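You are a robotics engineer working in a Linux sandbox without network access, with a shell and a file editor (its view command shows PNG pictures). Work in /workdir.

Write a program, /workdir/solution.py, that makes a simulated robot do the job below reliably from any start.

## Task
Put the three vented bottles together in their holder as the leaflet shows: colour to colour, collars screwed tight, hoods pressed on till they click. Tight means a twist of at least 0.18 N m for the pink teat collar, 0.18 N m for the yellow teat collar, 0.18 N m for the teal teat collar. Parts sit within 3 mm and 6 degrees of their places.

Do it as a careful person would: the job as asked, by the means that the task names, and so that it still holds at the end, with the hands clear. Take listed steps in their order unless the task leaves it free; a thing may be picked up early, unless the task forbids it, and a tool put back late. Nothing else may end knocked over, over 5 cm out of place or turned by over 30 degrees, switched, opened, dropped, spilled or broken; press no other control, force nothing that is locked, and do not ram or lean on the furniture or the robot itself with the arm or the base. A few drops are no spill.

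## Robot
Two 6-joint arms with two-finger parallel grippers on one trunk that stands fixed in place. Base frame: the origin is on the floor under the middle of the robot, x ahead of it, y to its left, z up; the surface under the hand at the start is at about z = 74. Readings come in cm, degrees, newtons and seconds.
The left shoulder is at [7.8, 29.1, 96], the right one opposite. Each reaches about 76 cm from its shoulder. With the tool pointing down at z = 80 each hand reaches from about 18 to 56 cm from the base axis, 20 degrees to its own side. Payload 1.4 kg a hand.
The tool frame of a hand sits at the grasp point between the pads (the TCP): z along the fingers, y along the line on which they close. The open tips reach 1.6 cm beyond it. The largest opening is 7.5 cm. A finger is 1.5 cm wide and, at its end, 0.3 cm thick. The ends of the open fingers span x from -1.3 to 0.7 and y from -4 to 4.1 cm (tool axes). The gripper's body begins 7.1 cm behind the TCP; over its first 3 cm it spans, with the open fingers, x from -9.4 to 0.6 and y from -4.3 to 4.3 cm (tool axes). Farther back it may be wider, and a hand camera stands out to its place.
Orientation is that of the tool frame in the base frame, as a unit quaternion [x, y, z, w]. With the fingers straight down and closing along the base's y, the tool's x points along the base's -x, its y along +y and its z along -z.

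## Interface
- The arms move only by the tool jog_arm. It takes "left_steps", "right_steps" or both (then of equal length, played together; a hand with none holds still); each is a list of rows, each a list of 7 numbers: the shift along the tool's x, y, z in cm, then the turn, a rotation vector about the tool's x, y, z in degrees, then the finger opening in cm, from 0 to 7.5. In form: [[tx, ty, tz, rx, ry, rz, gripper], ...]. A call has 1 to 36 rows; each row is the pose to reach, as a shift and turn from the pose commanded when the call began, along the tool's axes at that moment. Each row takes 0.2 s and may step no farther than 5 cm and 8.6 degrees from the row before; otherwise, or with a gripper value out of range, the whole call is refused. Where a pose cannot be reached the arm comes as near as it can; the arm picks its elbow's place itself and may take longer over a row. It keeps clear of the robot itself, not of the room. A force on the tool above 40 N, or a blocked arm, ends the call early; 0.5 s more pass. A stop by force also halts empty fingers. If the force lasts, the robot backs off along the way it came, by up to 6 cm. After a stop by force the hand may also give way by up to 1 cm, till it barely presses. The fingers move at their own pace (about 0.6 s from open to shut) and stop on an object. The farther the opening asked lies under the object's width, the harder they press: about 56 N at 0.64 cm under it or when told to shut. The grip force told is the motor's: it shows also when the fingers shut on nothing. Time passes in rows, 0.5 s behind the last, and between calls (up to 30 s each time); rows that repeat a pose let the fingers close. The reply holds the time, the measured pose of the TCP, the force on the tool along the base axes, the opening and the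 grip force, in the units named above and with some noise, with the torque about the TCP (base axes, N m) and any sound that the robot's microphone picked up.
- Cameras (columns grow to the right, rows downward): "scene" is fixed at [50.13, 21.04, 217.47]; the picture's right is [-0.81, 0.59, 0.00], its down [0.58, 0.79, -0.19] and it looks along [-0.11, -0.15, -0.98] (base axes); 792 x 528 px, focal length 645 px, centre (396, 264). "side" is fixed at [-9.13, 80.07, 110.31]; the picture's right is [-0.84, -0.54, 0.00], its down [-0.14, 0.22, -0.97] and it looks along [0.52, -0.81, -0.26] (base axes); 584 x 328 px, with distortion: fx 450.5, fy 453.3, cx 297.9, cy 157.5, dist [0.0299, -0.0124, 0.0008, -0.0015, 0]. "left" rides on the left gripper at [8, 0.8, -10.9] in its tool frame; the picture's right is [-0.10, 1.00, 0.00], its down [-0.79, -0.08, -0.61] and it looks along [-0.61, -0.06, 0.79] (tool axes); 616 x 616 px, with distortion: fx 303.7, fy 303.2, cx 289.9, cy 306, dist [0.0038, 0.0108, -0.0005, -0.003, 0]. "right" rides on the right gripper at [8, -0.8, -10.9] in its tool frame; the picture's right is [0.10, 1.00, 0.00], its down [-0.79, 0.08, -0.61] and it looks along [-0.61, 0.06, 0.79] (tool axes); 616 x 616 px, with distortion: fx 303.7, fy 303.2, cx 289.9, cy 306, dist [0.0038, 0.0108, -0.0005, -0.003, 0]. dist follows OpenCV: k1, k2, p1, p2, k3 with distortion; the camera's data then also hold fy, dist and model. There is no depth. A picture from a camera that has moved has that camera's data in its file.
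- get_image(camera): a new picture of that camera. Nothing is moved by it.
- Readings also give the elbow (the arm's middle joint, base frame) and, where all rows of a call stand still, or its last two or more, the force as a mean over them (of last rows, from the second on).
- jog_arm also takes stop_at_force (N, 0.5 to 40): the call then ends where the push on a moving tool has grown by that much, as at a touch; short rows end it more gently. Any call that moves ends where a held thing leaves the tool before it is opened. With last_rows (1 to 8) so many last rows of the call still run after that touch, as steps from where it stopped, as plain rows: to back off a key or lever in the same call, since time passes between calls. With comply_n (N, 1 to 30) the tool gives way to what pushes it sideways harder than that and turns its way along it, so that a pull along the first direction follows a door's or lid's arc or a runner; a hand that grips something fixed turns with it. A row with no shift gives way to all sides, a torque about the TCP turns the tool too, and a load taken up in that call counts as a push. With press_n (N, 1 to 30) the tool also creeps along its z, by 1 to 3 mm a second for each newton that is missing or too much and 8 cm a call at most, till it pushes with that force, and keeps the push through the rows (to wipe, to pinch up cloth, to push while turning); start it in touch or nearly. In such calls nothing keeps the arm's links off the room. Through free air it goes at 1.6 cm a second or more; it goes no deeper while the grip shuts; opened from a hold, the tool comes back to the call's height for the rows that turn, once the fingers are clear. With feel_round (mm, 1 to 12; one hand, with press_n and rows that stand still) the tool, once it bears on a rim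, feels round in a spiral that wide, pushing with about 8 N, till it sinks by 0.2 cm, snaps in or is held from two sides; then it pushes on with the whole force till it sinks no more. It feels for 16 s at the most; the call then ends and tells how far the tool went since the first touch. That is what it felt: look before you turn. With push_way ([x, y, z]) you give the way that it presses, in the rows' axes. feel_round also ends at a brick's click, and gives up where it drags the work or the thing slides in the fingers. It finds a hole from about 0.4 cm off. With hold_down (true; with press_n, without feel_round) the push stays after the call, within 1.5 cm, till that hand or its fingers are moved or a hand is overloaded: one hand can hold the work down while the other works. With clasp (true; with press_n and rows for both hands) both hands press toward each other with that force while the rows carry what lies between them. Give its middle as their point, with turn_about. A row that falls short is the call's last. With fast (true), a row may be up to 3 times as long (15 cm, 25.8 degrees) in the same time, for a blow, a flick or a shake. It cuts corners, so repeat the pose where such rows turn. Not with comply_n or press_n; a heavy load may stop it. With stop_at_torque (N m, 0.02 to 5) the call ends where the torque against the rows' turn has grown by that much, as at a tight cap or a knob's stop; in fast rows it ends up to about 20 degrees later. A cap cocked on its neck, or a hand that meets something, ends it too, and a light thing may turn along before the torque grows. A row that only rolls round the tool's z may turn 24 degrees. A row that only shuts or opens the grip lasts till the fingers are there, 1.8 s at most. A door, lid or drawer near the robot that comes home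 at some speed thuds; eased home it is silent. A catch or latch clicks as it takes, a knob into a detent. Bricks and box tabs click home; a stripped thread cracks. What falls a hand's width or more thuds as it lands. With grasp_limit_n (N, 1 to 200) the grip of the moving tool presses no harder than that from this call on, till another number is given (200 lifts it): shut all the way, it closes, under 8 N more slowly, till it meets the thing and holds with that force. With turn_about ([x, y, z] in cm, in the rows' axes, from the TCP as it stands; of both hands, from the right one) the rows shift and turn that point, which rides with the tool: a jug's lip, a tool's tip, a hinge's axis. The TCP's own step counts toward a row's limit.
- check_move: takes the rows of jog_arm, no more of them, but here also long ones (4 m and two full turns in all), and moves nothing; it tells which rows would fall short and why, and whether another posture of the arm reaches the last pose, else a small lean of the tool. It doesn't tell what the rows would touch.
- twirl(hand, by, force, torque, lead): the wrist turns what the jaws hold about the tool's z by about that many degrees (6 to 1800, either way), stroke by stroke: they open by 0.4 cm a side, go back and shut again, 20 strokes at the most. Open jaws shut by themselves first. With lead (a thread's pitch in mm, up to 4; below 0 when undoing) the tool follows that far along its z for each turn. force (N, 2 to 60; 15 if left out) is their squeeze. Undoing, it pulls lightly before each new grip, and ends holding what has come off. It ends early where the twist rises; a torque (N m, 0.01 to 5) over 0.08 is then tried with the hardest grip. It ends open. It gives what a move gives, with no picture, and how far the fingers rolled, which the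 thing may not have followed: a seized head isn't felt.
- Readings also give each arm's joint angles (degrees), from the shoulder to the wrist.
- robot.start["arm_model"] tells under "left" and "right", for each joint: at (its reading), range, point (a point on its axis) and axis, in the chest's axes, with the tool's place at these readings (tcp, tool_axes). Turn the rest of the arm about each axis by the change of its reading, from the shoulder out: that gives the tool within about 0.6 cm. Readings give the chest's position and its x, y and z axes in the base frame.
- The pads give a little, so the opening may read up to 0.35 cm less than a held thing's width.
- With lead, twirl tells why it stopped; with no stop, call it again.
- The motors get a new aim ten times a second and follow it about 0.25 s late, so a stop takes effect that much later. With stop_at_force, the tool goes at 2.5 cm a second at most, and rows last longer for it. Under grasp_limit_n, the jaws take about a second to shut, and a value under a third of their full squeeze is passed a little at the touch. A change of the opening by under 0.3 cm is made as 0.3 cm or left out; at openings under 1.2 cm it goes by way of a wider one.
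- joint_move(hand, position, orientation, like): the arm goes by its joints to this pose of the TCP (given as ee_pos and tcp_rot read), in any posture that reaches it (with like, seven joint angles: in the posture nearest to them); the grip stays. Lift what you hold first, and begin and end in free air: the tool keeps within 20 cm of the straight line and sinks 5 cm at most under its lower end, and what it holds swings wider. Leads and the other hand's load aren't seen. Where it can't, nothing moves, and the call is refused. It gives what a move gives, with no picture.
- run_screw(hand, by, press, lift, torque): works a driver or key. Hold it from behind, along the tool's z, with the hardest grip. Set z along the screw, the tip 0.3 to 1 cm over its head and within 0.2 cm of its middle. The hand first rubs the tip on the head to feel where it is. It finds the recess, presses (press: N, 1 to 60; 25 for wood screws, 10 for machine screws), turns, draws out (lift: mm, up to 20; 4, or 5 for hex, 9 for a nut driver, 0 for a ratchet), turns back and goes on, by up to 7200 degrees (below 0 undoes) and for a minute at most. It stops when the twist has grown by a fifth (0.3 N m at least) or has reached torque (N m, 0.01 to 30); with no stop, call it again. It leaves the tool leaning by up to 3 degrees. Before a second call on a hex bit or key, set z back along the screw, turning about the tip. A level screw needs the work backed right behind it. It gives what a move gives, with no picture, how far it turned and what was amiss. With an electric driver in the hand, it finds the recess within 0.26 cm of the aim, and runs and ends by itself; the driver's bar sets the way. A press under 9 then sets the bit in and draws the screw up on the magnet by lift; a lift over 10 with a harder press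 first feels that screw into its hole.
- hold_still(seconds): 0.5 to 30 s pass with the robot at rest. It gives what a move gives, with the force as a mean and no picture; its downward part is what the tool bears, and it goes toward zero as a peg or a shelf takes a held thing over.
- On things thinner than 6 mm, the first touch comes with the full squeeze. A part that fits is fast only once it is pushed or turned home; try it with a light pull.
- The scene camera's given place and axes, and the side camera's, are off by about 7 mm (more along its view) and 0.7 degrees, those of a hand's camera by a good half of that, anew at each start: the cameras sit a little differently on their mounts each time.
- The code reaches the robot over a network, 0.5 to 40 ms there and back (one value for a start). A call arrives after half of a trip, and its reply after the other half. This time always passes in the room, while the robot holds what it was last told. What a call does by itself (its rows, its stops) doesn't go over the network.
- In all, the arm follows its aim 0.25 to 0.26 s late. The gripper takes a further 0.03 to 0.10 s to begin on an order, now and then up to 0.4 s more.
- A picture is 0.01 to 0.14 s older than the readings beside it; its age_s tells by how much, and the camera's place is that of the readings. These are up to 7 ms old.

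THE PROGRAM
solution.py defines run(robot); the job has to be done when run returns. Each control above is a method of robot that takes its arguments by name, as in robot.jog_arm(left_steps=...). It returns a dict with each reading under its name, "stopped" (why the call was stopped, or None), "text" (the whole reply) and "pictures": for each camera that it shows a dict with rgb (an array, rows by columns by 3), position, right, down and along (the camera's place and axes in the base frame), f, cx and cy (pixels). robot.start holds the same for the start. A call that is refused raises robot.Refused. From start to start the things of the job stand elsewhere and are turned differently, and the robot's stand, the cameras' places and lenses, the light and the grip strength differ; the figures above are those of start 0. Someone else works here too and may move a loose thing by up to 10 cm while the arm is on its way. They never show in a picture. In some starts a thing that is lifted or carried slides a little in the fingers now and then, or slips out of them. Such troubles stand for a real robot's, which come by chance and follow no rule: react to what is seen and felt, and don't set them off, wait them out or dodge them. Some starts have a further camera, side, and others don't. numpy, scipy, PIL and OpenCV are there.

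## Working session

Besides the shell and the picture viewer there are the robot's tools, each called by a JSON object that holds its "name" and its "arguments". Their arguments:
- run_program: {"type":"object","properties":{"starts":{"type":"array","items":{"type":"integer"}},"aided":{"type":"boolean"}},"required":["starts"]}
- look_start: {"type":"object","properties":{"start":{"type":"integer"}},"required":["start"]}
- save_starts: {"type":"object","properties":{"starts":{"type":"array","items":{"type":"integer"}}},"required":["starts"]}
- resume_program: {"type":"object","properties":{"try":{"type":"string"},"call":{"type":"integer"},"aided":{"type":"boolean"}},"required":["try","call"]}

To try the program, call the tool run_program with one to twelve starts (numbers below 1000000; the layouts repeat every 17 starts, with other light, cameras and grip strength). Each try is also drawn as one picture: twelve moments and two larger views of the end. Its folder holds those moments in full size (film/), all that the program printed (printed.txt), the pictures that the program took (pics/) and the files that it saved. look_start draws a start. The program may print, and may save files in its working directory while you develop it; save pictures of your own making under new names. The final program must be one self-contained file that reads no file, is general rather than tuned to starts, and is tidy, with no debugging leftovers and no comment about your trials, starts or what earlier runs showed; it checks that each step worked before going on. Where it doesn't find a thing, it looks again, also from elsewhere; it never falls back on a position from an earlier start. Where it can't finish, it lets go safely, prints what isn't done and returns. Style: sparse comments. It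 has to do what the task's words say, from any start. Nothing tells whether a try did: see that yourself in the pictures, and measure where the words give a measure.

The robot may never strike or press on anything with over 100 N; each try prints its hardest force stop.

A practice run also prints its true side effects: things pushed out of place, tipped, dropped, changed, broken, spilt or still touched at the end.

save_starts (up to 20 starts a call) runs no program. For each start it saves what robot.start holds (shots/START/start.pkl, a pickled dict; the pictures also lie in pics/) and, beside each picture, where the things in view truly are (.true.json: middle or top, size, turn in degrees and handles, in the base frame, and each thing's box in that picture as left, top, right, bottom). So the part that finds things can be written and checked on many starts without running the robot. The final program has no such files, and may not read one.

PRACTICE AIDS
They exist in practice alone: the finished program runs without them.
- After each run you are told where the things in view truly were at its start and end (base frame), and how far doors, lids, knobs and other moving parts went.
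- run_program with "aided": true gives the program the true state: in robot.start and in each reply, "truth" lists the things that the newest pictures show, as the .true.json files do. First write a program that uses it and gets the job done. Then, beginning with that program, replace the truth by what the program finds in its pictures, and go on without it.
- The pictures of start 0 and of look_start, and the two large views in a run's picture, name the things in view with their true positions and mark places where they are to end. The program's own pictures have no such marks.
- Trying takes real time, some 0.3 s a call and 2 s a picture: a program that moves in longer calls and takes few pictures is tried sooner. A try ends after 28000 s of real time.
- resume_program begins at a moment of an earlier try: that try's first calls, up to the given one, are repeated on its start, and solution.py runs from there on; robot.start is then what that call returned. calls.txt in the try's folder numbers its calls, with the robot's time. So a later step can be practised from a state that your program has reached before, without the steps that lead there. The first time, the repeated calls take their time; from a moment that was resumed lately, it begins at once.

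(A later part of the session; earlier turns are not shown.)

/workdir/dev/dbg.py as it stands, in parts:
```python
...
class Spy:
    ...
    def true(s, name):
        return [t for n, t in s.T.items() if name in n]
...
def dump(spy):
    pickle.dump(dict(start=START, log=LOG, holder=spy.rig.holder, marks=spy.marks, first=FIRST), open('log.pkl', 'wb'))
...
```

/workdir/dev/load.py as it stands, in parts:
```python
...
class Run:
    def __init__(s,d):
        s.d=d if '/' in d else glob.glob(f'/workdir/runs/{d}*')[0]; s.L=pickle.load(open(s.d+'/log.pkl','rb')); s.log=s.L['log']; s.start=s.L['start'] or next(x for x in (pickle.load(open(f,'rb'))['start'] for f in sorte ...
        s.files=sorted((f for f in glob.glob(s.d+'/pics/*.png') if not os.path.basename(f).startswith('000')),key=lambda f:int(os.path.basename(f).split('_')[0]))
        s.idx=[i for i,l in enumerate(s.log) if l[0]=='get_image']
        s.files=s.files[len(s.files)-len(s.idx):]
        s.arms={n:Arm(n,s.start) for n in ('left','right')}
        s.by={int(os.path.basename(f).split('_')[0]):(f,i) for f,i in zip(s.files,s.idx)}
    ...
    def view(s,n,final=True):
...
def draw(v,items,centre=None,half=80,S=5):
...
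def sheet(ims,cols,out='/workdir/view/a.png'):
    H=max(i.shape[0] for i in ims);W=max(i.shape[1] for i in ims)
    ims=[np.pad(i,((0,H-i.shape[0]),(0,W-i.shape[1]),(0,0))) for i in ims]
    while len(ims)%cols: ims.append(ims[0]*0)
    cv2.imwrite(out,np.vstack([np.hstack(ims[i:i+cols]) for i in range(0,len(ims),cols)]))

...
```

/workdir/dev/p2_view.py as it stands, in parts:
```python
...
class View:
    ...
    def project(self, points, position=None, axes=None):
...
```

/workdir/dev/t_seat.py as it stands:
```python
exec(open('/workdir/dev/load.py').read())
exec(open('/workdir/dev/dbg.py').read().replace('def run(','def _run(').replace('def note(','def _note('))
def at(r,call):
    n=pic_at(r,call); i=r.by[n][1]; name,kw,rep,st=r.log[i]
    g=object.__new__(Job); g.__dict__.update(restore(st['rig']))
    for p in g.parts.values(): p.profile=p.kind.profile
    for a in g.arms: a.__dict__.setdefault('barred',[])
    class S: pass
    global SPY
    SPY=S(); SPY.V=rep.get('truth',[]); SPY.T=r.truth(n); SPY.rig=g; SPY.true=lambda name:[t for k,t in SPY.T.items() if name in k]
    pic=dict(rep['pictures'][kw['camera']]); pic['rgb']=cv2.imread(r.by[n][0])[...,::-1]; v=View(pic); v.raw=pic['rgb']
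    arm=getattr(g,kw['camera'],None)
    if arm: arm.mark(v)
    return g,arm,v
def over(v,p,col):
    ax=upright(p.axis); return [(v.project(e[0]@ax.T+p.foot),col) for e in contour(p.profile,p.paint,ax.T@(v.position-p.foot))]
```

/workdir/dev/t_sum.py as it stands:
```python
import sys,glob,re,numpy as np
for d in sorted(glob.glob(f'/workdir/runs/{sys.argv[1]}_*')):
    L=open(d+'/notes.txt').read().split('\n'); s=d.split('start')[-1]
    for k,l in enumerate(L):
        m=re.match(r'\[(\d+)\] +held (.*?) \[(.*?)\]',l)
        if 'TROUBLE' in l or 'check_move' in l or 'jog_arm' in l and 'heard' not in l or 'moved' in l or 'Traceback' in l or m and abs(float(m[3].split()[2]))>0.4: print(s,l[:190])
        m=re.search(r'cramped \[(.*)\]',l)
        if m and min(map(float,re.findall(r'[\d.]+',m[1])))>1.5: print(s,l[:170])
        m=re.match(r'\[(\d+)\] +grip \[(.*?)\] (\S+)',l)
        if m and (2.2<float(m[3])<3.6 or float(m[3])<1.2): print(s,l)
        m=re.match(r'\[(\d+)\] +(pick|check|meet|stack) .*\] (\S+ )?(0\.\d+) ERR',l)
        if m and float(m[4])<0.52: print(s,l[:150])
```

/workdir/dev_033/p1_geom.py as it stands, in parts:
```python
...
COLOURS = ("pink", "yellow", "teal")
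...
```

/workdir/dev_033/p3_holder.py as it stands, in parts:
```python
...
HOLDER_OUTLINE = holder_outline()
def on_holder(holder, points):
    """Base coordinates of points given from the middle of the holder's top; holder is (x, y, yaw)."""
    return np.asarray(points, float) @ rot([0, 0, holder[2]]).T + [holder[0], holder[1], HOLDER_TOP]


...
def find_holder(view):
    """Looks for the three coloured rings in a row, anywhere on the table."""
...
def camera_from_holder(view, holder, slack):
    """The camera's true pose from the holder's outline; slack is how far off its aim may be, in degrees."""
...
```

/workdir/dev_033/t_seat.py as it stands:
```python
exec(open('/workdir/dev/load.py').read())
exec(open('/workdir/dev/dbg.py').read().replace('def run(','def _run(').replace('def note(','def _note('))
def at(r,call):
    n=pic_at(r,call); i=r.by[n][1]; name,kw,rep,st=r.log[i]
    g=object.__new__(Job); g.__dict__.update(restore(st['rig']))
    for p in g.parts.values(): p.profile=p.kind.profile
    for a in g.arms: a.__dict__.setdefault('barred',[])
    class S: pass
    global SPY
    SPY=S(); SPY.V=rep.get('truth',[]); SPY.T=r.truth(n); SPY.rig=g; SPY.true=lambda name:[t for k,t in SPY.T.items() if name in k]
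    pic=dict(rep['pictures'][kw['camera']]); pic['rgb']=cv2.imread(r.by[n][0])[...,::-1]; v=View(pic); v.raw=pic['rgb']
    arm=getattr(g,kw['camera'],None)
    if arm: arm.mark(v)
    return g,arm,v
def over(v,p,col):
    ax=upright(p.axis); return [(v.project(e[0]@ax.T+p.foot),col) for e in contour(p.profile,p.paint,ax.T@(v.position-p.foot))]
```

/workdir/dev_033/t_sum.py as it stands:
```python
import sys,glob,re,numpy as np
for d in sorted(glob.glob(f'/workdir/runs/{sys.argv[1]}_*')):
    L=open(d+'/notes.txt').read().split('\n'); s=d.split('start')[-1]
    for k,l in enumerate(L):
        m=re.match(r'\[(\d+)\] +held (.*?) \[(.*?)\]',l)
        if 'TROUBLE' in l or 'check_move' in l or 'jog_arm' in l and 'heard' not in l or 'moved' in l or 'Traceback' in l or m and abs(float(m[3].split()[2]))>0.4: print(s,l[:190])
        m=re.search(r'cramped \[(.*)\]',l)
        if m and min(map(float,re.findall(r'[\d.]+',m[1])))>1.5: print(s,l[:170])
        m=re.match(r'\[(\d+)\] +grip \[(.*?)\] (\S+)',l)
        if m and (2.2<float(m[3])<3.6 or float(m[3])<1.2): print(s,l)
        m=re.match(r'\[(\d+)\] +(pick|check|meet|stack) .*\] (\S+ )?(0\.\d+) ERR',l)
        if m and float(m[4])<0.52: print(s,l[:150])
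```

{"name": "run_program", "arguments": {"starts": [86,87,88,90,91,92,93,94,95,96,97,98], "aided": true}}

```text
start 86: the program ran to its end; ended at 1081 s after 618 calls; force stops 0; side effects: none; picture: runs/037_start86/film.png
truly, at the start (base frame, cm): bottle holder middle [46.0, 2.3, 75.8], turned -94.0 degrees; pink vented bottle middle [37.4, 34.7, 79.2], turned -112.0 degrees; vent tube middle [48.8, 31.6, 80.2], turned -84.0 degrees; yellow vented bottle middle [30.7, 26.6, 79.2], turned -94.0 degrees; vent tube middle [49.4, 26.2, 80.2], turned -84.0 degrees; teal vented bottle middle [25.0, 38.0, 79.2], turned -89.0 degrees; vent tube middle [50.0, 20.7, 80.2], turned -84.0 degrees; pink teat collar middle [36.6, -38.4, 76.6], turned -9.0 degrees; pink bottle hood middle [43.9, -16.9, 76.3], turned 6.0 degrees; yellow teat collar middle [34.0, -15.3, 76.6], turned 37.0 degrees; yellow bottle hood middle [37.7, -25.0, 76.3], turned 1.0 degrees; teal teat collar middle [25.9, -23.0, 76.6], turned 19.0 degrees; teal bottle hood middle [54.7, -24.1, 76.3], turned 11.0 degrees; drying stand middle [49.4, 26.2, 78.8], turned -84.0 degrees; leaflet middle [70.7, 4.3, 87.3], turned -78.0 degrees
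truly, at the end (base frame, cm): bottle holder middle [46.0, 2.3, 75.8], turned -94.0 degrees; pink vented bottle middle [46.5, 10.3, 80.3], turned 122.0 degrees; vent tube middle [45.9, 2.4, 82.0], turned -171.0 degrees; yellow vented bottle middle [45.9, 2.3, 80.3], turned -163.0 degrees; vent tube middle [45.6, -5.8, 82.0], turned -124.0 degrees; teal vented bottle middle [45.5, -5.8, 80.3], turned 156.0 degrees; vent tube middle [46.6, 10.3, 82.0], turned -158.0 degrees; pink teat collar middle [46.5, 10.3, 86.9], turned 122.0 degrees; pink bottle hood middle [46.5, 10.3, 88.0], turned 43.0 degrees; yellow teat collar middle [45.9, 2.3, 86.9], turned 137.0 degrees; yellow bottle hood middle [45.9, 2.3, 88.0], turned 40.0 degrees; teal teat collar middle [45.5, -5.8, 86.9], turned 122.0 degrees; teal bottle hood middle [45.5, -5.8, 88.0], turned 47.0 degrees; drying stand middle [49.2, 26.3, 78.8], turned -84.0 degrees
All three bottles are put together.

start 87: the program ran to its end; ended at 1122 s after 655 calls; force stops 0; side effects: none; picture: runs/037_start87/film.png
truly, at the start (base frame, cm): bottle holder middle [44.4, 5.9, 75.8], turned -76.0 degrees; pink vented bottle middle [41.4, 35.0, 79.2], turned -113.0 degrees; vent tube middle [53.6, 40.9, 80.2], turned -73.0 degrees; yellow vented bottle middle [25.2, 20.0, 79.2], turned -104.0 degrees; vent tube middle [55.3, 35.7, 80.2], turned -73.0 degrees; teal vented bottle middle [29.4, 36.7, 79.2], turned -63.0 degrees; vent tube middle [56.9, 30.4, 80.2], turned -73.0 degrees; pink teat collar middle [33.8, -33.4, 76.6], turned 26.0 degrees; pink bottle hood middle [51.9, -17.3, 76.3], turned 33.0 degrees; yellow teat collar middle [25.4, -10.2, 76.6], turned 37.0 degrees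; yellow bottle hood middle [43.3, -36.2, 76.3], turned -32.0 degrees; teal teat collar middle [34.9, -19.4, 76.6], turned 39.0 degrees; teal bottle hood middle [49.8, -24.8, 76.3], turned 4.0 degrees; drying stand middle [55.3, 35.7, 78.8], turned -73.0 degrees; leaflet middle [70.0, -8.4, 87.3], turned -79.0 degrees
truly, at the end (base frame, cm): bottle holder middle [44.4, 5.9, 75.8], turned -76.0 degrees; pink vented bottle middle [42.3, 13.7, 80.3], turned 160.0 degrees; vent tube middle [44.3, 5.9, 82.0], turned -132.0 degrees; yellow vented bottle middle [44.2, 5.9, 80.3], turned -124.0 degrees; vent tube middle [42.4, 13.7, 82.0], turned -145.0 degrees; teal vented bottle middle [46.4, -1.8, 80.3], turned -125.0 degrees; vent tube middle [46.4, -1.9, 82.0], turned -51.0 degrees; pink teat collar middle [42.3, 13.7, 86.9], turned -177.0 degrees; pink bottle hood middle [42.3, 13.7, 88.0], turned 48.0 degrees; yellow teat collar middle [44.2, 5.9, 86.9], turned 104.0 degrees; yellow bottle hood middle [44.2, 5.9, 88.0], turned 50.0 degrees; teal teat collar middle [46.4, -1.8, 86.9], turned -150.0 degrees; teal bottle hood middle [46.4, -1.8, 88.0], turned 51.0 degrees; drying stand middle [55.2, 35.8, 78.8], turned -72.0 degrees
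All three bottles are put together.

start 88: the program ran to its end; ended at 1070 s after 628 calls; force stops 0; side effects: none; picture: runs/037_start88/film.png
truly, at the start (base frame, cm): bottle holder middle [36.6, 3.5, 75.8], turned -98.0 degrees; pink vented bottle middle [41.1, 34.8, 79.2], turned -149.0 degrees; vent tube middle [50.3, 32.3, 80.2], turned -83.0 degrees; yellow vented bottle middle [23.4, 20.4, 79.2], turned -84.0 degrees; vent tube middle [51.0, 26.9, 80.2], turned -83.0 degrees; teal vented bottle middle [29.5, 33.8, 79.2], turned -59.0 degrees; vent tube middle [51.7, 21.4, 80.2], turned -83.0 degrees; pink teat collar middle [29.7, -30.4, 76.6], turned 6.0 degrees; pink bottle hood middle [53.2, -10.3, 76.3], turned -33.0 degrees; yellow teat collar middle [36.1, -15.7, 76.6], turned -29.0 degrees; yellow bottle hood middle [49.7, -34.0, 76.3], turned 16.0 degrees; teal teat collar middle [24.6, -17.5, 76.6], turned 14.0 degrees; teal bottle hood middle [60.9, -24.0, 76.3], turned -19.0 degrees; drying stand middle [51.0, 26.9, 78.8], turned -83.0 degrees; leaflet middle [70.7, 8.7, 87.3], turned -96.0 degrees
truly, at the end (base frame, cm): bottle holder middle [36.6, 3.5, 75.8], turned -98.0 degrees; pink vented bottle middle [37.8, 11.4, 80.3], turned 89.0 degrees; vent tube middle [35.4, -4.3, 82.0], turned -118.0 degrees; yellow vented bottle middle [36.5, 3.6, 80.3], turned -110.0 degrees; vent tube middle [36.5, 3.6, 82.0], turned -163.0 degrees; teal vented bottle middle [35.4, -4.3, 80.3], turned -162.0 degrees; vent tube middle [37.9, 11.4, 82.0], turned -155.0 degrees; pink teat collar middle [37.9, 11.4, 86.9], turned 66.0 degrees; pink bottle hood middle [37.9, 11.4, 88.0], turned -13.0 degrees; yellow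 teat collar middle [36.5, 3.6, 86.9], turned 63.0 degrees; yellow bottle hood middle [36.5, 3.6, 88.0], turned 67.0 degrees; teal teat collar middle [35.4, -4.3, 86.9], turned 92.0 degrees; teal bottle hood middle [35.4, -4.3, 88.0], turned 15.0 degrees; drying stand middle [50.8, 27.0, 78.8], turned -83.0 degrees
All three bottles are put together.

start 90: the program ran to its end; ended at 1110 s after 647 calls; force stops 0; side effects: none; picture: runs/037_start90/film.png
truly, at the start (base frame, cm): bottle holder middle [42.6, 4.7, 75.8], turned -97.0 degrees; pink vented bottle middle [36.6, 37.0, 79.2], turned -103.0 degrees; vent tube middle [48.6, 33.7, 80.2], turned -76.0 degrees; yellow vented bottle middle [25.0, 21.6, 79.2], turned -60.0 degrees; vent tube middle [50.0, 28.3, 80.2], turned -76.0 degrees; teal vented bottle middle [26.6, 35.7, 79.2], turned -59.0 degrees; vent tube middle [51.4, 23.0, 80.2], turned -76.0 degrees; pink teat collar middle [25.1, -35.2, 76.6], turned 37.0 degrees; pink bottle hood middle [54.4, -17.4, 76.3], turned 24.0 degrees; yellow teat collar middle [29.6, -13.3, 76.6], turned 7.0 degrees; yellow bottle hood middle [35.1, -29.3, 76.3], turned -1.0 degrees; teal teat collar middle [26.7, -21.7, 76.6], turned 5.0 degrees; teal bottle hood middle [54.8, -24.4, 76.3], turned 0.0 degrees; drying stand middle [50.0, 28.3, 78.8], turned -76.0 degrees; leaflet middle [70.3, 0.0, 87.3], turned -92.0 degrees
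truly, at the end (base frame, cm): bottle holder middle [42.6, 4.7, 75.8], turned -97.0 degrees; pink vented bottle middle [43.5, 12.6, 80.3], turned 120.0 degrees; vent tube middle [42.4, 4.7, 82.0], turned 179.0 degrees; yellow vented bottle middle [42.5, 4.8, 80.3], turned -116.0 degrees; vent tube middle [41.6, -3.3, 82.0], turned -81.0 degrees; teal vented bottle middle [41.6, -3.3, 80.3], turned 177.0 degrees; vent tube middle [43.6, 12.6, 82.0], turned -156.0 degrees; pink teat collar middle [43.5, 12.6, 86.9], turned -149.0 degrees; pink bottle hood middle [43.5, 12.6, 88.0], turned 0.0 degrees; yellow teat collar middle [42.5, 4.8, 86.9], turned 63.0 degrees; yellow bottle hood middle [42.5, 4.8, 88.0], turned 52.0 degrees; teal teat collar middle [41.6, -3.3, 86.9], turned 110.0 degrees; teal bottle hood middle [41.6, -3.3, 88.0], turned 30.0 degrees; drying stand middle [49.7, 28.5, 78.8], turned -76.0 degrees
All three bottles are put together.

start 91: the program ran to its end; ended at 1108 s after 639 calls; force stops 0; side effects: none; picture: runs/037_start91/film.png
truly, at the start (base frame, cm): bottle holder middle [41.8, 6.3, 75.8], turned -60.0 degrees; pink vented bottle middle [39.0, 26.1, 79.2], turned -108.0 degrees; vent tube middle [49.7, 42.9, 80.2], turned -86.0 degrees; yellow vented bottle middle [23.8, 22.7, 79.2], turned -69.0 degrees; vent tube middle [50.1, 37.5, 80.2], turned -86.0 degrees; teal vented bottle middle [25.6, 33.9, 79.2], turned -44.0 degrees; vent tube middle [50.6, 32.0, 80.2], turned -86.0 degrees; pink teat collar middle [31.8, -33.1, 76.6], turned 16.0 degrees; pink bottle hood middle [38.6, -13.4, 76.3], turned -12.0 degrees; yellow teat collar middle [29.9, -15.7, 76.6], turned -18.0 degrees; yellow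 bottle hood middle [48.8, -32.4, 76.3], turned 30.0 degrees; teal teat collar middle [33.5, -23.8, 76.6], turned 37.0 degrees; teal bottle hood middle [46.8, -14.0, 76.3], turned -11.0 degrees; drying stand middle [50.1, 37.5, 78.8], turned -86.0 degrees; leaflet middle [71.4, -3.1, 87.3], turned -105.0 degrees
truly, at the end (base frame, cm): bottle holder middle [41.8, 6.3, 75.8], turned -60.0 degrees; pink vented bottle middle [37.9, 13.3, 80.3], turned -155.0 degrees; vent tube middle [41.8, 6.4, 82.0], turned 167.0 degrees; yellow vented bottle middle [41.7, 6.3, 80.3], turned -46.0 degrees; vent tube middle [38.0, 13.4, 82.0], turned -140.0 degrees; teal vented bottle middle [45.8, -0.8, 80.3], turned -175.0 degrees; vent tube middle [45.8, -0.9, 82.0], turned -173.0 degrees; pink teat collar middle [37.9, 13.3, 86.9], turned 166.0 degrees; pink bottle hood middle [37.9, 13.3, 88.0], turned 42.0 degrees; yellow teat collar middle [41.7, 6.3, 86.9], turned 74.0 degrees; yellow bottle hood middle [41.7, 6.3, 88.0], turned 109.0 degrees; teal teat collar middle [45.8, -0.8, 86.9], turned -151.0 degrees; teal bottle hood middle [45.8, -0.8, 88.0], turned 34.0 degrees; drying stand middle [49.8, 37.6, 78.8], turned -86.0 degrees
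A step went wrong: the teal collar is not seen in the hand.
All three bottles are put together.

start 92: the program ran to its end; ended at 1111 s after 646 calls; force stops 0; side effects: none; picture: runs/037_start92/film.png
truly, at the start (base frame, cm): bottle holder middle [44.0, 5.1, 75.8], turned -68.0 degrees; pink vented bottle middle [36.2, 35.6, 79.2], turned -98.0 degrees; vent tube middle [49.3, 41.9, 80.2], turned -74.0 degrees; yellow vented bottle middle [30.0, 21.9, 79.2], turned -96.0 degrees; vent tube middle [50.8, 36.6, 80.2], turned -74.0 degrees; teal vented bottle middle [25.9, 33.0, 79.2], turned -56.0 degrees; vent tube middle [52.3, 31.3, 80.2], turned -74.0 degrees; pink teat collar middle [39.9, -25.9, 76.6], turned -5.0 degrees; pink bottle hood middle [54.6, -13.6, 76.3], turned -7.0 degrees; yellow teat collar middle [23.8, -14.3, 76.6], turned 18.0 degrees; yellow bottle hood middle [54.6, -35.2, 76.3], turned 22.0 degrees; teal teat collar middle [33.9, -15.0, 76.6], turned -29.0 degrees; teal bottle hood middle [55.1, -22.3, 76.3], turned 25.0 degrees; drying stand middle [50.8, 36.6, 78.8], turned -74.0 degrees
truly, at the end (base frame, cm): bottle holder middle [43.9, 5.1, 75.8], turned -68.0 degrees; pink vented bottle middle [40.9, 12.5, 80.3], turned -170.0 degrees; vent tube middle [46.9, -2.2, 82.0], turned -73.0 degrees; yellow vented bottle middle [43.9, 5.2, 80.3], turned -124.0 degrees; vent tube middle [40.8, 12.6, 82.0], turned -134.0 degrees; teal vented bottle middle [47.0, -2.2, 80.3], turned -119.0 degrees; vent tube middle [43.9, 5.2, 82.0], turned -93.0 degrees; pink teat collar middle [40.9, 12.5, 86.9], turned 137.0 degrees; pink bottle hood middle [40.9, 12.5, 88.0], turned 76.0 degrees; yellow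 teat collar middle [43.9, 5.2, 86.9], turned 100.0 degrees; yellow bottle hood middle [43.9, 5.2, 88.0], turned 102.0 degrees; teal teat collar middle [47.0, -2.2, 86.9], turned 147.0 degrees; teal bottle hood middle [47.0, -2.2, 88.0], turned 80.0 degrees; drying stand middle [50.7, 36.6, 78.8], turned -74.0 degrees
All three bottles are put together.

start 93: the program ran to its end; ended at 1068 s after 632 calls; force stops 0; side effects: none; picture: runs/037_start93/film.png
truly, at the start (base frame, cm): bottle holder middle [41.9, -0.3, 75.8], turned -88.0 degrees; pink vented bottle middle [43.1, 23.5, 79.2], turned -150.0 degrees; vent tube middle [55.0, 36.8, 80.2], turned -98.0 degrees; yellow vented bottle middle [33.3, 26.1, 79.2], turned -114.0 degrees; vent tube middle [54.2, 31.3, 80.2], turned -98.0 degrees; teal vented bottle middle [32.8, 35.8, 79.2], turned -85.0 degrees; vent tube middle [53.4, 25.9, 80.2], turned -98.0 degrees; pink teat collar middle [31.3, -35.5, 76.6], turned 35.0 degrees; pink bottle hood middle [39.4, -18.7, 76.3], turned -17.0 degrees; yellow teat collar middle [29.6, -14.6, 76.6], turned -18.0 degrees; yellow bottle hood middle [42.2, -26.9, 76.3], turned -19.0 degrees; teal teat collar middle [31.9, -25.8, 76.6], turned -28.0 degrees; teal bottle hood middle [52.3, -27.5, 76.3], turned -14.0 degrees; drying stand middle [54.2, 31.3, 78.8], turned -98.0 degrees; leaflet middle [70.7, -3.6, 87.3], turned -83.0 degrees
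truly, at the end (base frame, cm): bottle holder middle [41.9, -0.3, 75.8], turned -88.0 degrees; pink vented bottle middle [41.5, 7.8, 80.3], turned 120.0 degrees; vent tube middle [41.8, -0.2, 82.0], turned 176.0 degrees; yellow vented bottle middle [41.7, -0.3, 80.3], turned 157.0 degrees; vent tube middle [42.3, -8.2, 82.0], turned 165.0 degrees; teal vented bottle middle [42.3, -8.2, 80.3], turned -123.0 degrees; vent tube middle [41.5, 7.9, 82.0], turned -172.0 degrees; pink teat collar middle [41.5, 7.8, 86.9], turned -169.0 degrees; pink bottle hood middle [41.5, 7.8, 88.0], turned 41.0 degrees; yellow teat collar middle [41.7, -0.3, 86.9], turned 66.0 degrees; yellow bottle hood middle [41.7, -0.3, 88.0], turned 25.0 degrees; teal teat collar middle [42.3, -8.2, 86.9], turned 132.0 degrees; teal bottle hood middle [42.3, -8.2, 88.0], turned 33.0 degrees; drying stand middle [54.0, 31.5, 78.8], turned -98.0 degrees
All three bottles are put together.

start 94: the program ran to its end; ended at 1060 s after 615 calls; force stops 0; side effects: none; picture: runs/037_start94/film.png
truly, at the start (base frame, cm): bottle holder middle [39.5, 4.2, 75.8], turned -81.0 degrees; pink vented bottle middle [37.9, 37.9, 79.2], turned -99.0 degrees; vent tube middle [53.9, 41.4, 80.2], turned -99.0 degrees; yellow vented bottle middle [40.5, 29.8, 79.2], turned -101.0 degrees; vent tube middle [53.0, 36.0, 80.2], turned -99.0 degrees; teal vented bottle middle [28.1, 25.1, 79.2], turned -75.0 degrees; vent tube middle [52.2, 30.5, 80.2], turned -99.0 degrees; pink teat collar middle [24.5, -27.8, 76.6], turned -7.0 degrees; pink bottle hood middle [42.4, -14.2, 76.3], turned -4.0 degrees; yellow teat collar middle [25.0, -13.4, 76.6], turned 2.0 degrees; yellow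 bottle hood middle [32.0, -29.1, 76.3], turned -26.0 degrees; teal teat collar middle [22.5, -21.1, 76.6], turned -3.0 degrees; teal bottle hood middle [50.7, -17.5, 76.3], turned 9.0 degrees; drying stand middle [53.0, 36.0, 78.8], turned -99.0 degrees; leaflet middle [72.4, 1.9, 87.3], turned -78.0 degrees
truly, at the end (base frame, cm): bottle holder middle [39.5, 4.2, 75.8], turned -81.0 degrees; pink vented bottle middle [38.2, 12.1, 80.3], turned 176.0 degrees; vent tube middle [39.5, 4.3, 82.0], turned 144.0 degrees; yellow vented bottle middle [39.5, 4.2, 80.3], turned -155.0 degrees; vent tube middle [38.2, 12.0, 82.0], turned -159.0 degrees; teal vented bottle middle [40.7, -3.7, 80.3], turned -73.0 degrees; vent tube middle [40.8, -3.7, 82.0], turned -161.0 degrees; pink teat collar middle [38.2, 12.1, 86.9], turned 72.0 degrees; pink bottle hood middle [38.2, 12.1, 88.0], turned 35.0 degrees; yellow teat collar middle [39.5, 4.2, 86.9], turned 62.0 degrees; yellow bottle hood middle [39.5, 4.2, 88.0], turned 19.0 degrees; teal teat collar middle [40.7, -3.7, 86.9], turned 85.0 degrees; teal bottle hood middle [40.7, -3.7, 88.0], turned 50.0 degrees; drying stand middle [53.0, 36.1, 78.8], turned -99.0 degrees
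All three bottles are put together.

start 95: the program ran to its end; ended at 1093 s after 634 calls; force stops 0; side effects: none; picture: runs/037_start95/film.png
truly, at the start (base frame, cm): bottle holder middle [41.1, 3.3, 75.8], turned -85.0 degrees; pink vented bottle middle [42.7, 29.6, 79.2], turned -110.0 degrees; vent tube middle [52.1, 38.6, 80.2], turned -91.0 degrees; yellow vented bottle middle [34.5, 23.6, 79.2], turned -122.0 degrees; vent tube middle [52.0, 33.1, 80.2], turned -91.0 degrees; teal vented bottle middle [30.4, 36.6, 79.2], turned -41.0 degrees; vent tube middle [52.0, 27.6, 80.2], turned -91.0 degrees; pink teat collar middle [25.2, -28.8, 76.6], turned 9.0 degrees; pink bottle hood middle [50.6, -11.8, 76.3], turned -2.0 degrees; yellow teat collar middle [27.6, -13.9, 76.6], turned -23.0 degrees; yellow bottle hood middle [44.7, -32.7, 76.3], turned 23.0 degrees; teal teat collar middle [37.0, -18.0, 76.6], turned -34.0 degrees; teal bottle hood middle [54.6, -24.0, 76.3], turned 19.0 degrees; drying stand middle [52.0, 33.1, 78.8], turned -91.0 degrees
truly, at the end (base frame, cm): bottle holder middle [41.1, 3.3, 75.8], turned -85.0 degrees; pink vented bottle middle [40.3, 11.3, 80.3], turned 169.0 degrees; vent tube middle [41.8, -4.8, 82.0], turned -102.0 degrees; yellow vented bottle middle [41.0, 3.3, 80.3], turned 161.0 degrees; vent tube middle [40.3, 11.4, 82.0], turned -170.0 degrees; teal vented bottle middle [41.8, -4.8, 80.3], turned -125.0 degrees; vent tube middle [41.0, 3.4, 82.0], turned 170.0 degrees; pink teat collar middle [40.3, 11.3, 86.9], turned 62.0 degrees; pink bottle hood middle [40.3, 11.3, 88.0], turned 67.0 degrees; yellow teat collar middle [41.0, 3.3, 86.9], turned 55.0 degrees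; yellow bottle hood middle [41.0, 3.3, 88.0], turned 84.0 degrees; teal teat collar middle [41.8, -4.8, 86.9], turned 119.0 degrees; teal bottle hood middle [41.8, -4.8, 88.0], turned 59.0 degrees; drying stand middle [51.7, 33.2, 78.8], turned -91.0 degrees
All three bottles are put together.

start 96: the program ran to its end; ended at 23 s after 24 calls; force stops 0; side effects: none; picture: runs/037_start96/film.png
truly, at the start (base frame, cm): bottle holder middle [37.4, 3.8, 75.8], turned -101.0 degrees; pink vented bottle middle [43.2, 35.8, 79.2], turned -133.0 degrees; vent tube middle [53.1, 38.7, 80.2], turned -78.0 degrees; yellow vented bottle middle [35.5, 21.0, 79.2], turned -81.0 degrees; vent tube middle [54.3, 33.3, 80.2], turned -78.0 degrees; teal vented bottle middle [29.6, 40.6, 79.2], turned -86.0 degrees; vent tube middle [55.5, 27.9, 80.2], turned -78.0 degrees; pink teat collar middle [41.8, -25.5, 76.6], turned -11.0 degrees; pink bottle hood middle [40.9, -15.4, 76.3], turned -5.0 degrees; yellow teat collar middle [26.4, -15.1, 76.6], turned 31.0 degrees; yellow bottle hood middle [48.9, -34.5, 76.3], turned -16.0 degrees; teal teat collar middle [22.6, -22.8, 76.6], turned 0.0 degrees; teal bottle hood middle [60.8, -13.8, 76.3], turned 13.0 degrees; drying stand middle [54.3, 33.3, 78.8], turned -78.0 degrees
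truly, at the end (base frame, cm): bottle holder middle [37.4, 3.8, 75.8], turned -101.0 degrees; pink vented bottle middle [43.2, 35.8, 79.2], turned -133.0 degrees; vent tube middle [53.1, 38.7, 80.2], turned -78.0 degrees; yellow vented bottle middle [35.5, 21.0, 79.2], turned -81.0 degrees; vent tube middle [54.3, 33.3, 80.2], turned -78.0 degrees; teal vented bottle middle [29.6, 40.6, 79.2], turned -86.0 degrees; vent tube middle [55.5, 27.9, 80.2], turned -78.0 degrees; pink teat collar middle [41.8, -25.5, 76.6], turned -11.0 degrees; pink bottle hood middle [40.9, -15.4, 76.3], turned -5.0 degrees; yellow teat collar middle [26.4, -15.1, 76.6], turned 31.0 degrees; yellow bottle hood middle [48.9, -34.5, 76.3], turned -16.0 degrees; teal teat collar middle [22.6, -22.8, 76.6], turned 0.0 degrees; teal bottle hood middle [60.8, -13.8, 76.3], turned 13.0 degrees; drying stand middle [54.3, 33.3, 78.8], turned -78.0 degrees
A step went wrong: the holder is not seen clearly.
Not done: the pink bottle is not in its place; the yellow bottle is not in its place; the teal bottle is not in its place; the vent for the pink bottle is not in its place; the vent for the yellow bottle is not in its place; the vent for the teal bottle is not in its place; the pink collar is not in its place; the yellow collar is not in its place; the teal collar is not in its place; the pink hood is not in its place; the yellow hood is not in its place; the teal hood is not in its place.

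start 97: the program ran to its end; ended at 1092 s after 639 calls; force stops 0; side effects: none; picture: runs/037_start97/film.png
truly, at the start (base frame, cm): bottle holder middle [44.2, 2.2, 75.8], turned -111.0 degrees; pink vented bottle middle [37.6, 37.0, 79.2], turned -96.0 degrees; vent tube middle [57.6, 34.3, 80.2], turned -96.0 degrees; yellow vented bottle middle [29.5, 25.3, 79.2], turned -110.0 degrees; vent tube middle [57.0, 28.8, 80.2], turned -96.0 degrees; teal vented bottle middle [30.3, 39.3, 79.2], turned -88.0 degrees; vent tube middle [56.4, 23.4, 80.2], turned -96.0 degrees; pink teat collar middle [28.4, -33.9, 76.6], turned -20.0 degrees; pink bottle hood middle [47.8, -16.0, 76.3], turned 15.0 degrees; yellow teat collar middle [32.4, -17.0, 76.6], turned 1.0 degrees; yellow bottle hood middle [46.4, -32.3, 76.3], turned -1.0 degrees; teal teat collar middle [36.7, -24.1, 76.6], turned -9.0 degrees; teal bottle hood middle [55.6, -26.3, 76.3], turned -16.0 degrees; drying stand middle [57.0, 28.8, 78.8], turned -96.0 degrees
truly, at the end (base frame, cm): bottle holder middle [44.2, 2.2, 75.8], turned -111.0 degrees; pink vented bottle middle [47.0, 9.5, 80.3], turned -180.0 degrees; vent tube middle [44.1, 2.2, 82.0], turned 149.0 degrees; yellow vented bottle middle [44.1, 2.2, 80.3], turned 130.0 degrees; vent tube middle [41.1, -5.3, 82.0], turned -175.0 degrees; teal vented bottle middle [41.1, -5.3, 80.3], turned -147.0 degrees; vent tube middle [46.9, 9.6, 82.0], turned -110.0 degrees; pink teat collar middle [47.0, 9.5, 86.9], turned -168.0 degrees; pink bottle hood middle [47.0, 9.5, 88.0], turned 41.0 degrees; yellow teat collar middle [44.1, 2.2, 86.9], turned 103.0 degrees; yellow bottle hood middle [44.1, 2.2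, 88.0], turned 33.0 degrees; teal teat collar middle [41.1, -5.3, 86.9], turned 105.0 degrees; teal bottle hood middle [41.1, -5.3, 88.0], turned 4.0 degrees; drying stand middle [56.8, 28.9, 78.8], turned -97.0 degrees
All three bottles are put together.

start 98: the program ran to its end; ended at 1114 s after 640 calls; force stops 0; side effects: none; picture: runs/037_start98/film.png
truly, at the start (base frame, cm): bottle holder middle [41.8, 5.5, 75.8], turned -108.0 degrees; pink vented bottle middle [42.1, 35.9, 79.2], turned -151.0 degrees; vent tube middle [59.0, 37.0, 80.2], turned -73.0 degrees; yellow vented bottle middle [33.0, 24.1, 79.2], turned -80.0 degrees; vent tube middle [60.6, 31.7, 80.2], turned -73.0 degrees; teal vented bottle middle [26.0, 32.3, 79.2], turned -44.0 degrees; vent tube middle [62.2, 26.5, 80.2], turned -73.0 degrees; pink teat collar middle [29.5, -31.6, 76.6], turned 13.0 degrees; pink bottle hood middle [50.0, -17.6, 76.3], turned 13.0 degrees; yellow teat collar middle [27.9, -16.4, 76.6], turned 9.0 degrees; yellow bottle hood middle [44.6, -35.9, 76.3], turned 38.0 degrees; teal teat collar middle [38.3, -18.4, 76.6], turned -28.0 degrees; teal bottle hood middle [40.6, -26.0, 76.3], turned 4.0 degrees; drying stand middle [60.6, 31.7, 78.8], turned -73.0 degrees; leaflet middle [69.4, -6.8, 87.3], turned -76.0 degrees
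truly, at the end (base frame, cm): bottle holder middle [41.8, 5.5, 75.8], turned -108.0 degrees; pink vented bottle middle [44.1, 13.2, 80.3], turned 136.0 degrees; vent tube middle [44.2, 13.1, 82.0], turned -100.0 degrees; yellow vented bottle middle [41.7, 5.6, 80.3], turned 161.0 degrees; vent tube middle [41.7, 5.5, 82.0], turned 166.0 degrees; teal vented bottle middle [39.4, -2.2, 80.3], turned -169.0 degrees; vent tube middle [39.3, -2.2, 82.0], turned -148.0 degrees; pink teat collar middle [44.1, 13.2, 86.9], turned -136.0 degrees; pink bottle hood middle [44.1, 13.2, 88.0], turned 46.0 degrees; yellow teat collar middle [41.7, 5.6, 86.9], turned 32.0 degrees; yellow bottle hood middle [41.7, 5.6, 88.0], turned 85.0 degrees; teal teat collar middle [39.4, -2.2, 86.9], turned 132.0 degrees; teal bottle hood middle [39.4, -2.2, 88.0], turned 28.0 degrees; drying stand middle [60.4, 31.8, 78.8], turned -74.0 degrees
All three bottles are put together.
```

```bash
cd /workdir; python3 dev/t_sum.py 037; cat runs/037_start96/notes.txt | cut -c1-200; ls runs/037_start96/pics; grep -B6 -A6 "not seen in the hand" runs/037_start91/notes.txt | cut -c1-260
```

```text
87 [416]    pick teal collar [ 0.22  0.13 -0.77] 0.15 ERR [ 0.11  1.07 -0.8 ] tilt 0
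88 [286]       way right [ 28. -40. 101.] cramped [(3.8), (6.0), (9.3), (13.5), (16.6), (19.3), (1.6)]
91 [289]       way right [ 28. -40. 101.] cramped [(7.3), (10.9), (16.0), (21.3), (25.1), (27.0), (2.3)]
91 [377]       way right [ 28. -40. 101.] cramped [(6.9), (10.4), (15.4), (20.6), (24.6), (26.8), (1.9)]
91 [413] TROUBLE the teal collar is not seen in the hand
91 [481]       way right [ 28. -40. 101.] cramped [(6.4), (9.9), (14.4), (19.6), (23.6), (26.3), (1.8)]
92 [287]       way right [26.76  2.45 95.01] cramped [(4.1), (5.6), (8.3), (12.1), (15.6), (18.3), (1.8)]
92 [300]       way right [ 28. -40. 101.] cramped [(7.8), (12.0), (16.0), (21.1), (24.8), (29.2), (3.0)]
92 [374]       way right [27.17  2.57 95.02] cramped [(3.6), (4.7), (7.2), (11.3), (15.0), (17.8), (1.6)]
92 [388]       way right [ 28. -40. 101.] cramped [(7.1), (11.2), (15.2), (20.3), (24.2), (28.8), (2.5)]
93 [462]       way left [27.01 -1.59 94.92] cramped [(5.6), (6.8), (9.2), (15.6), (23.0), (28.4), (1.6)]
93 [474]       way left [ 28.  40. 101.] cramped [(7.9), (9.2), (11.9), (18.6), (26.1), (31.1), (2.0)]
94 [371]       way right [ 28. -40. 101.] cramped [(5.2), (8.4), (12.2), (16.9), (20.8), (23.6), (1.6)]
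95 [374]    meet [0.26 1.24 0.67] [-0.01 -0.04  1.  ] 0.5 ERR [0.37 0.96 0.69] tilt 1
95 [384]       way right [ 28. -40. 101.] cramped [(2.8), (5.3), (8.8), (13.7), (17.6), (21.3), (1.6)]
96 [18] TROUBLE the holder is not seen clearly
[1]       way left [ 28.  40. 101.] 101 [(0.0)]
[2]       way right [ 28. -40. 101.] 101 [(0.0)]
[3]       way left [ 28.  40. 101.] 101 [(0.0)]
[5]       way right [ 28. -40. 101.] 101 [(0.0)]
[18] TROUBLE the holder is not seen clearly
[19]       way left [ 28.  40. 101.] 104 [(0.0)]
[20]       way right [ 28. -40. 101.] 104 [(0.0)]
[21]       way left [ 28.  40. 101.] 104 [(0.0)]
[23]       way right [ 28. -40. 101.] 104 [(0.0)]
000_left.json
000_left.png
000_right.json
000_right.png
000_scene.json
000_scene.png
000_side.json
000_side.png
008_scene.json
008_scene.png
011_scene.json
011_scene.png
014_scene.json
014_scene.png
017_scene.json
017_scene.png
[410]       stack teal [0.01 0.03 0.11] [-0.  0.  1.] 0.71 ERR [ 0.01 -0.    0.1 ] tilt 0
[411]       way left [ 25.4   6.3 105.1] 105 [(0.0)]
[411]    watch left [ 25.4   6.3 105.1] -16.63 45.0 vs 79.12 1.22 0.0
[413]       side holder [ 0.43 -0.12  0.  ] 0.83
[413]       stack teal [ 0.1   0.   -0.04] [-0.  0.  1.] 0.83 ERR [ 0.11 -0.01 -0.05] tilt 0
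[413]       held teal collar [-0.02  0.   -0.21] [-0.   -0.24] [1.05, 0.93, 0.14, 0.48, 0.51, 0.41, -0.09, -0.03, 0.34, 0.28, -0.2] ERR [ 0.07  0.06 -0.02] tilt 1
[413] TROUBLE the teal collar is not seen in the hand
[414]    TRUE teal teat collar [45.8, -1.0, 92.2] yaw 100.0 tilt 1 [89.6, 94.9]
[414]  left p [ 25.37   6.31 105.29] qerr [-0.26  0.22 -0.83  0.91 -0.43 -0.35] F [0.5 0.7 0.5] T [ 0.08  0.   -0.07] w 7.48 0.0
[414]  right p [44.56  0.4  91.52] qerr [-0.26 -1.05  1.23 -0.8   0.25  0.38] F [-4.  -2.8 -0.6] T [-0.01 -0.01 -0.07] w 4.36 25.9
[417]       way left [ 28.  40. 101.] 105 [(0.0)]
[418]       way right [ 28. -40. 101.] 101 [(0.0)]
[419]       way left [ 28.  40. 101.] 105 [(0.0)]
```

```bash
cd /workdir/dev; cat > t_a.py <<'E'
exec(open('/workdir/dev/t_seat.py').read())
r=Run('037_start96'); g,arm,v=at(r,8)
import inspect as I
src=open('/workdir/dev/p3_holder.py').read()
T=SPY.true('holder')[0]; print(T['centre'],T['yaw'])
o=fit_holder
def fit_holder(view,guess,reaches,needed):
    h,q=o(view,guess,reaches,needed); print(guess,h,q); return h,q
find_holder(v)
h,q=fit_holder(v,[*T['centre'][:2],T['yaw']],(6,4,3,2),.4)
px=np.concatenate([v.project(on_holder(h,e[0])) for e in HOLDER_OUTLINE]); c=v.project(on_holder(h,[0,0,0]))
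ims=[draw(v,[],c,60,4),draw(v,[(px,(0,255,0))],c,60,4)]
raw=v.raw
v.raw=(np.dstack([v.maps[k] for k in COLOURS])*255).astype(np.uint8); ims.append(draw(v,[],c,60,4))
ims.append(cv2.resize(raw[...,::-1],(480,320)))
sheet(ims,2)
E
python3 t_a.py
```

```text
[37.4, 3.8, 75.8] -101.0
(np.float64(38.0), np.float64(2.75), -106) [  37.77    2.89 -106.13] 0.2905405405405405
[37.4, 3.8, -101.0] [  37.74    2.9  -105.89] 0.28153153153153154
```

View /workdir/view/a.png

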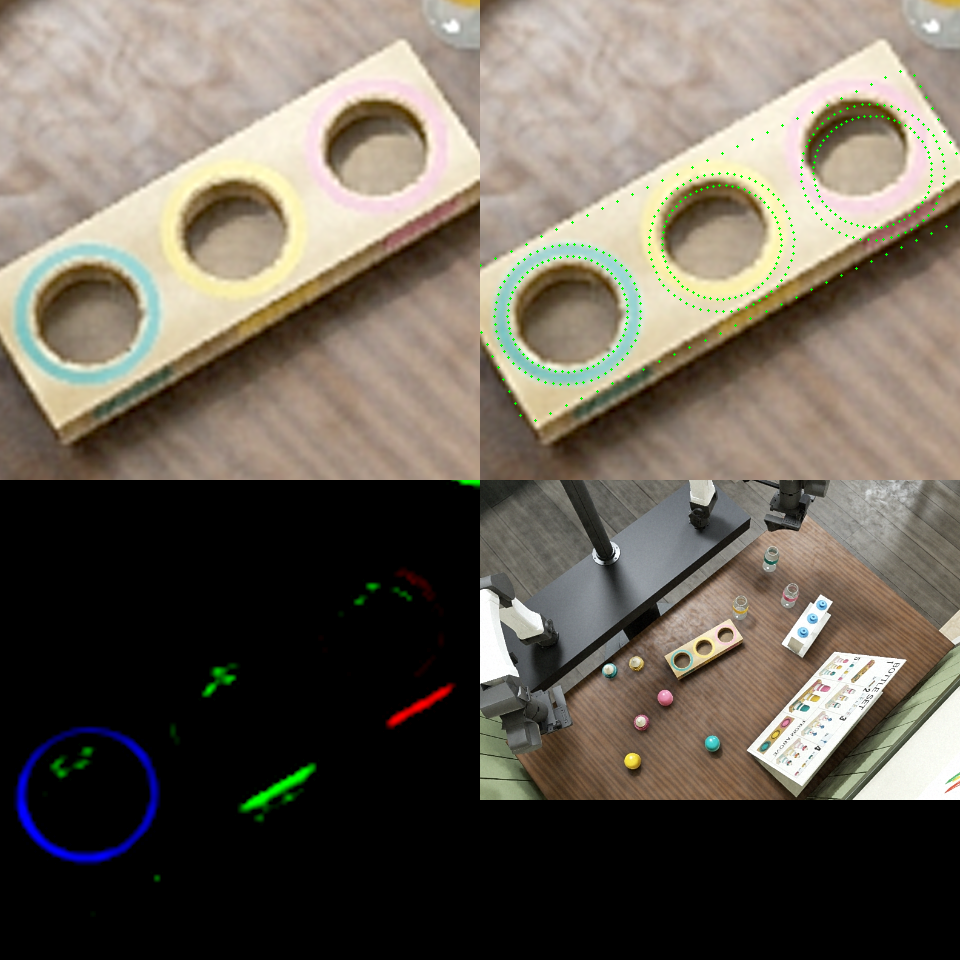

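```bash
cd /workdir; ls shots | tr '\n' ' '
```

```text
0 1 10 11 12 13 14 15 16 17 18 19 2 20 21 22 23 24 25 26 27 28 29 3 30 31 32 33 34 35 36 4 5 6 7 8 9 
```

{"name": "save_starts", "arguments": {"starts": [2000,2001,2002,2003,2004,2005,2006,2007,2008,2009,2010,2011,2012,2013,2014,2015,2016,2017,2018,2019]}}

```text
shots/2000: start.pkl, pics/000_scene.true.json, pics/000_right.true.json, pics/000_left.true.json, pics/000_side.true.json
shots/2001: start.pkl, pics/000_scene.true.json, pics/000_right.true.json, pics/000_left.true.json, pics/000_side.true.json
shots/2002: start.pkl, pics/000_scene.true.json, pics/000_right.true.json, pics/000_left.true.json, pics/000_side.true.json
shots/2003: start.pkl, pics/000_scene.true.json, pics/000_right.true.json, pics/000_left.true.json, pics/000_side.true.json
shots/2004: start.pkl, pics/000_scene.true.json, pics/000_right.true.json, pics/000_left.true.json, pics/000_side.true.json
shots/2005: start.pkl, pics/000_scene.true.json, pics/000_right.true.json, pics/000_left.true.json, pics/000_side.true.json
shots/2006: start.pkl, pics/000_scene.true.json, pics/000_right.true.json, pics/000_left.true.json, pics/000_side.true.json
shots/2007: start.pkl, pics/000_scene.true.json, pics/000_right.true.json, pics/000_left.true.json, pics/000_side.true.json
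shots/2008: start.pkl, pics/000_scene.true.json, pics/000_right.true.json, pics/000_left.true.json, pics/000_side.true.json
shots/2009: start.pkl, pics/000_scene.true.json, pics/000_right.true.json, pics/000_left.true.json, pics/000_side.true.json
shots/2010: start.pkl, pics/000_scene.true.json, pics/000_right.true.json, pics/000_left.true.json, pics/000_side.true.json
shots/2011: start.pkl, pics/000_scene.true.json, pics/000_right.true.json, pics/000_left.true.json, pics/000_side.true.json
shots/2012: start.pkl, pics/000_scene.true.json, pics/000_right.true.json, pics/000_left.true.json, pics/000_side.true.json
shots/2013: start.pkl, pics/000_scene.true.json, pics/000_right.true.json, pics/000_left.true.json, pics/000_side.true.json
shots/2014: start.pkl, pics/000_scene.true.json, pics/000_right.true.json, pics/000_left.true.json, pics/000_side.true.json
shots/2015: start.pkl, pics/000_scene.true.json, pics/000_right.true.json, pics/000_left.true.json, pics/000_side.true.json
shots/2016: start.pkl, pics/000_scene.true.json, pics/000_right.true.json, pics/000_left.true.json, pics/000_side.true.json
shots/2017: start.pkl, pics/000_scene.true.json, pics/000_right.true.json, pics/000_left.true.json, pics/000_side.true.json
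shots/2018: start.pkl, pics/000_scene.true.json, pics/000_right.true.json, pics/000_left.true.json, pics/000_side.true.json
shots/2019: start.pkl, pics/000_scene.true.json, pics/000_right.true.json, pics/000_left.true.json, pics/000_side.true.json
```

```bash
cd /workdir/dev; nproc; cat > t_rings.py <<'E'
exec(open('/workdir/dev/t_seat.py').read())
from multiprocessing import Pool
def one(d):
    try:
        L=pickle.load(open(d+'/log.pkl','rb'))
        if not L['start']: return
        r=Run(d); out=[]
        hold=r.L['holder']
        ns=sorted(r.by)[:19]
        H=next((l[3]['holder'] for l in r.log if l[3] and l[3]['holder'] is not None),None)
        if H is None: H=np.array([37.4,3.3,-100.5])
        for n in ns:
            v=r.view(n); cam=r.log[r.by[n][1]][1]['camera']
            if cam=='scene' and out: continue
            if cam!='scene':
                if 'start96' in d: continue
                s=camera_from_holder(v,H,2)
                if not s: continue
                v.position,v.axes=s[:2]
            out.append((d.split('/')[-1],n,cam,v.position,v.axes,H))
        return out
    except Exception as e: print(d,repr(e)); return
ds={}
for d in sorted(glob.glob('/workdir/runs/0[1-3]*')):
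    if os.path.exists(d+'/log.pkl') and pickle.load(open(d+'/log.pkl','rb'))['start']: ds[d.split('start')[-1]]=d
print(len(ds))
cv2.setNumThreads(1)
with Pool(4) as p: R=[x for o in p.map(one,list(ds.values())) if o for x in o]
pickle.dump(R,open('rings.pkl','wb')); print(len(R))
E
time OMP_NUM_THREADS=1 python3 t_rings.py
```

```text
2
66
1134
real	1m19.321s
user	2m23.938s
sys	0m3.443s
```

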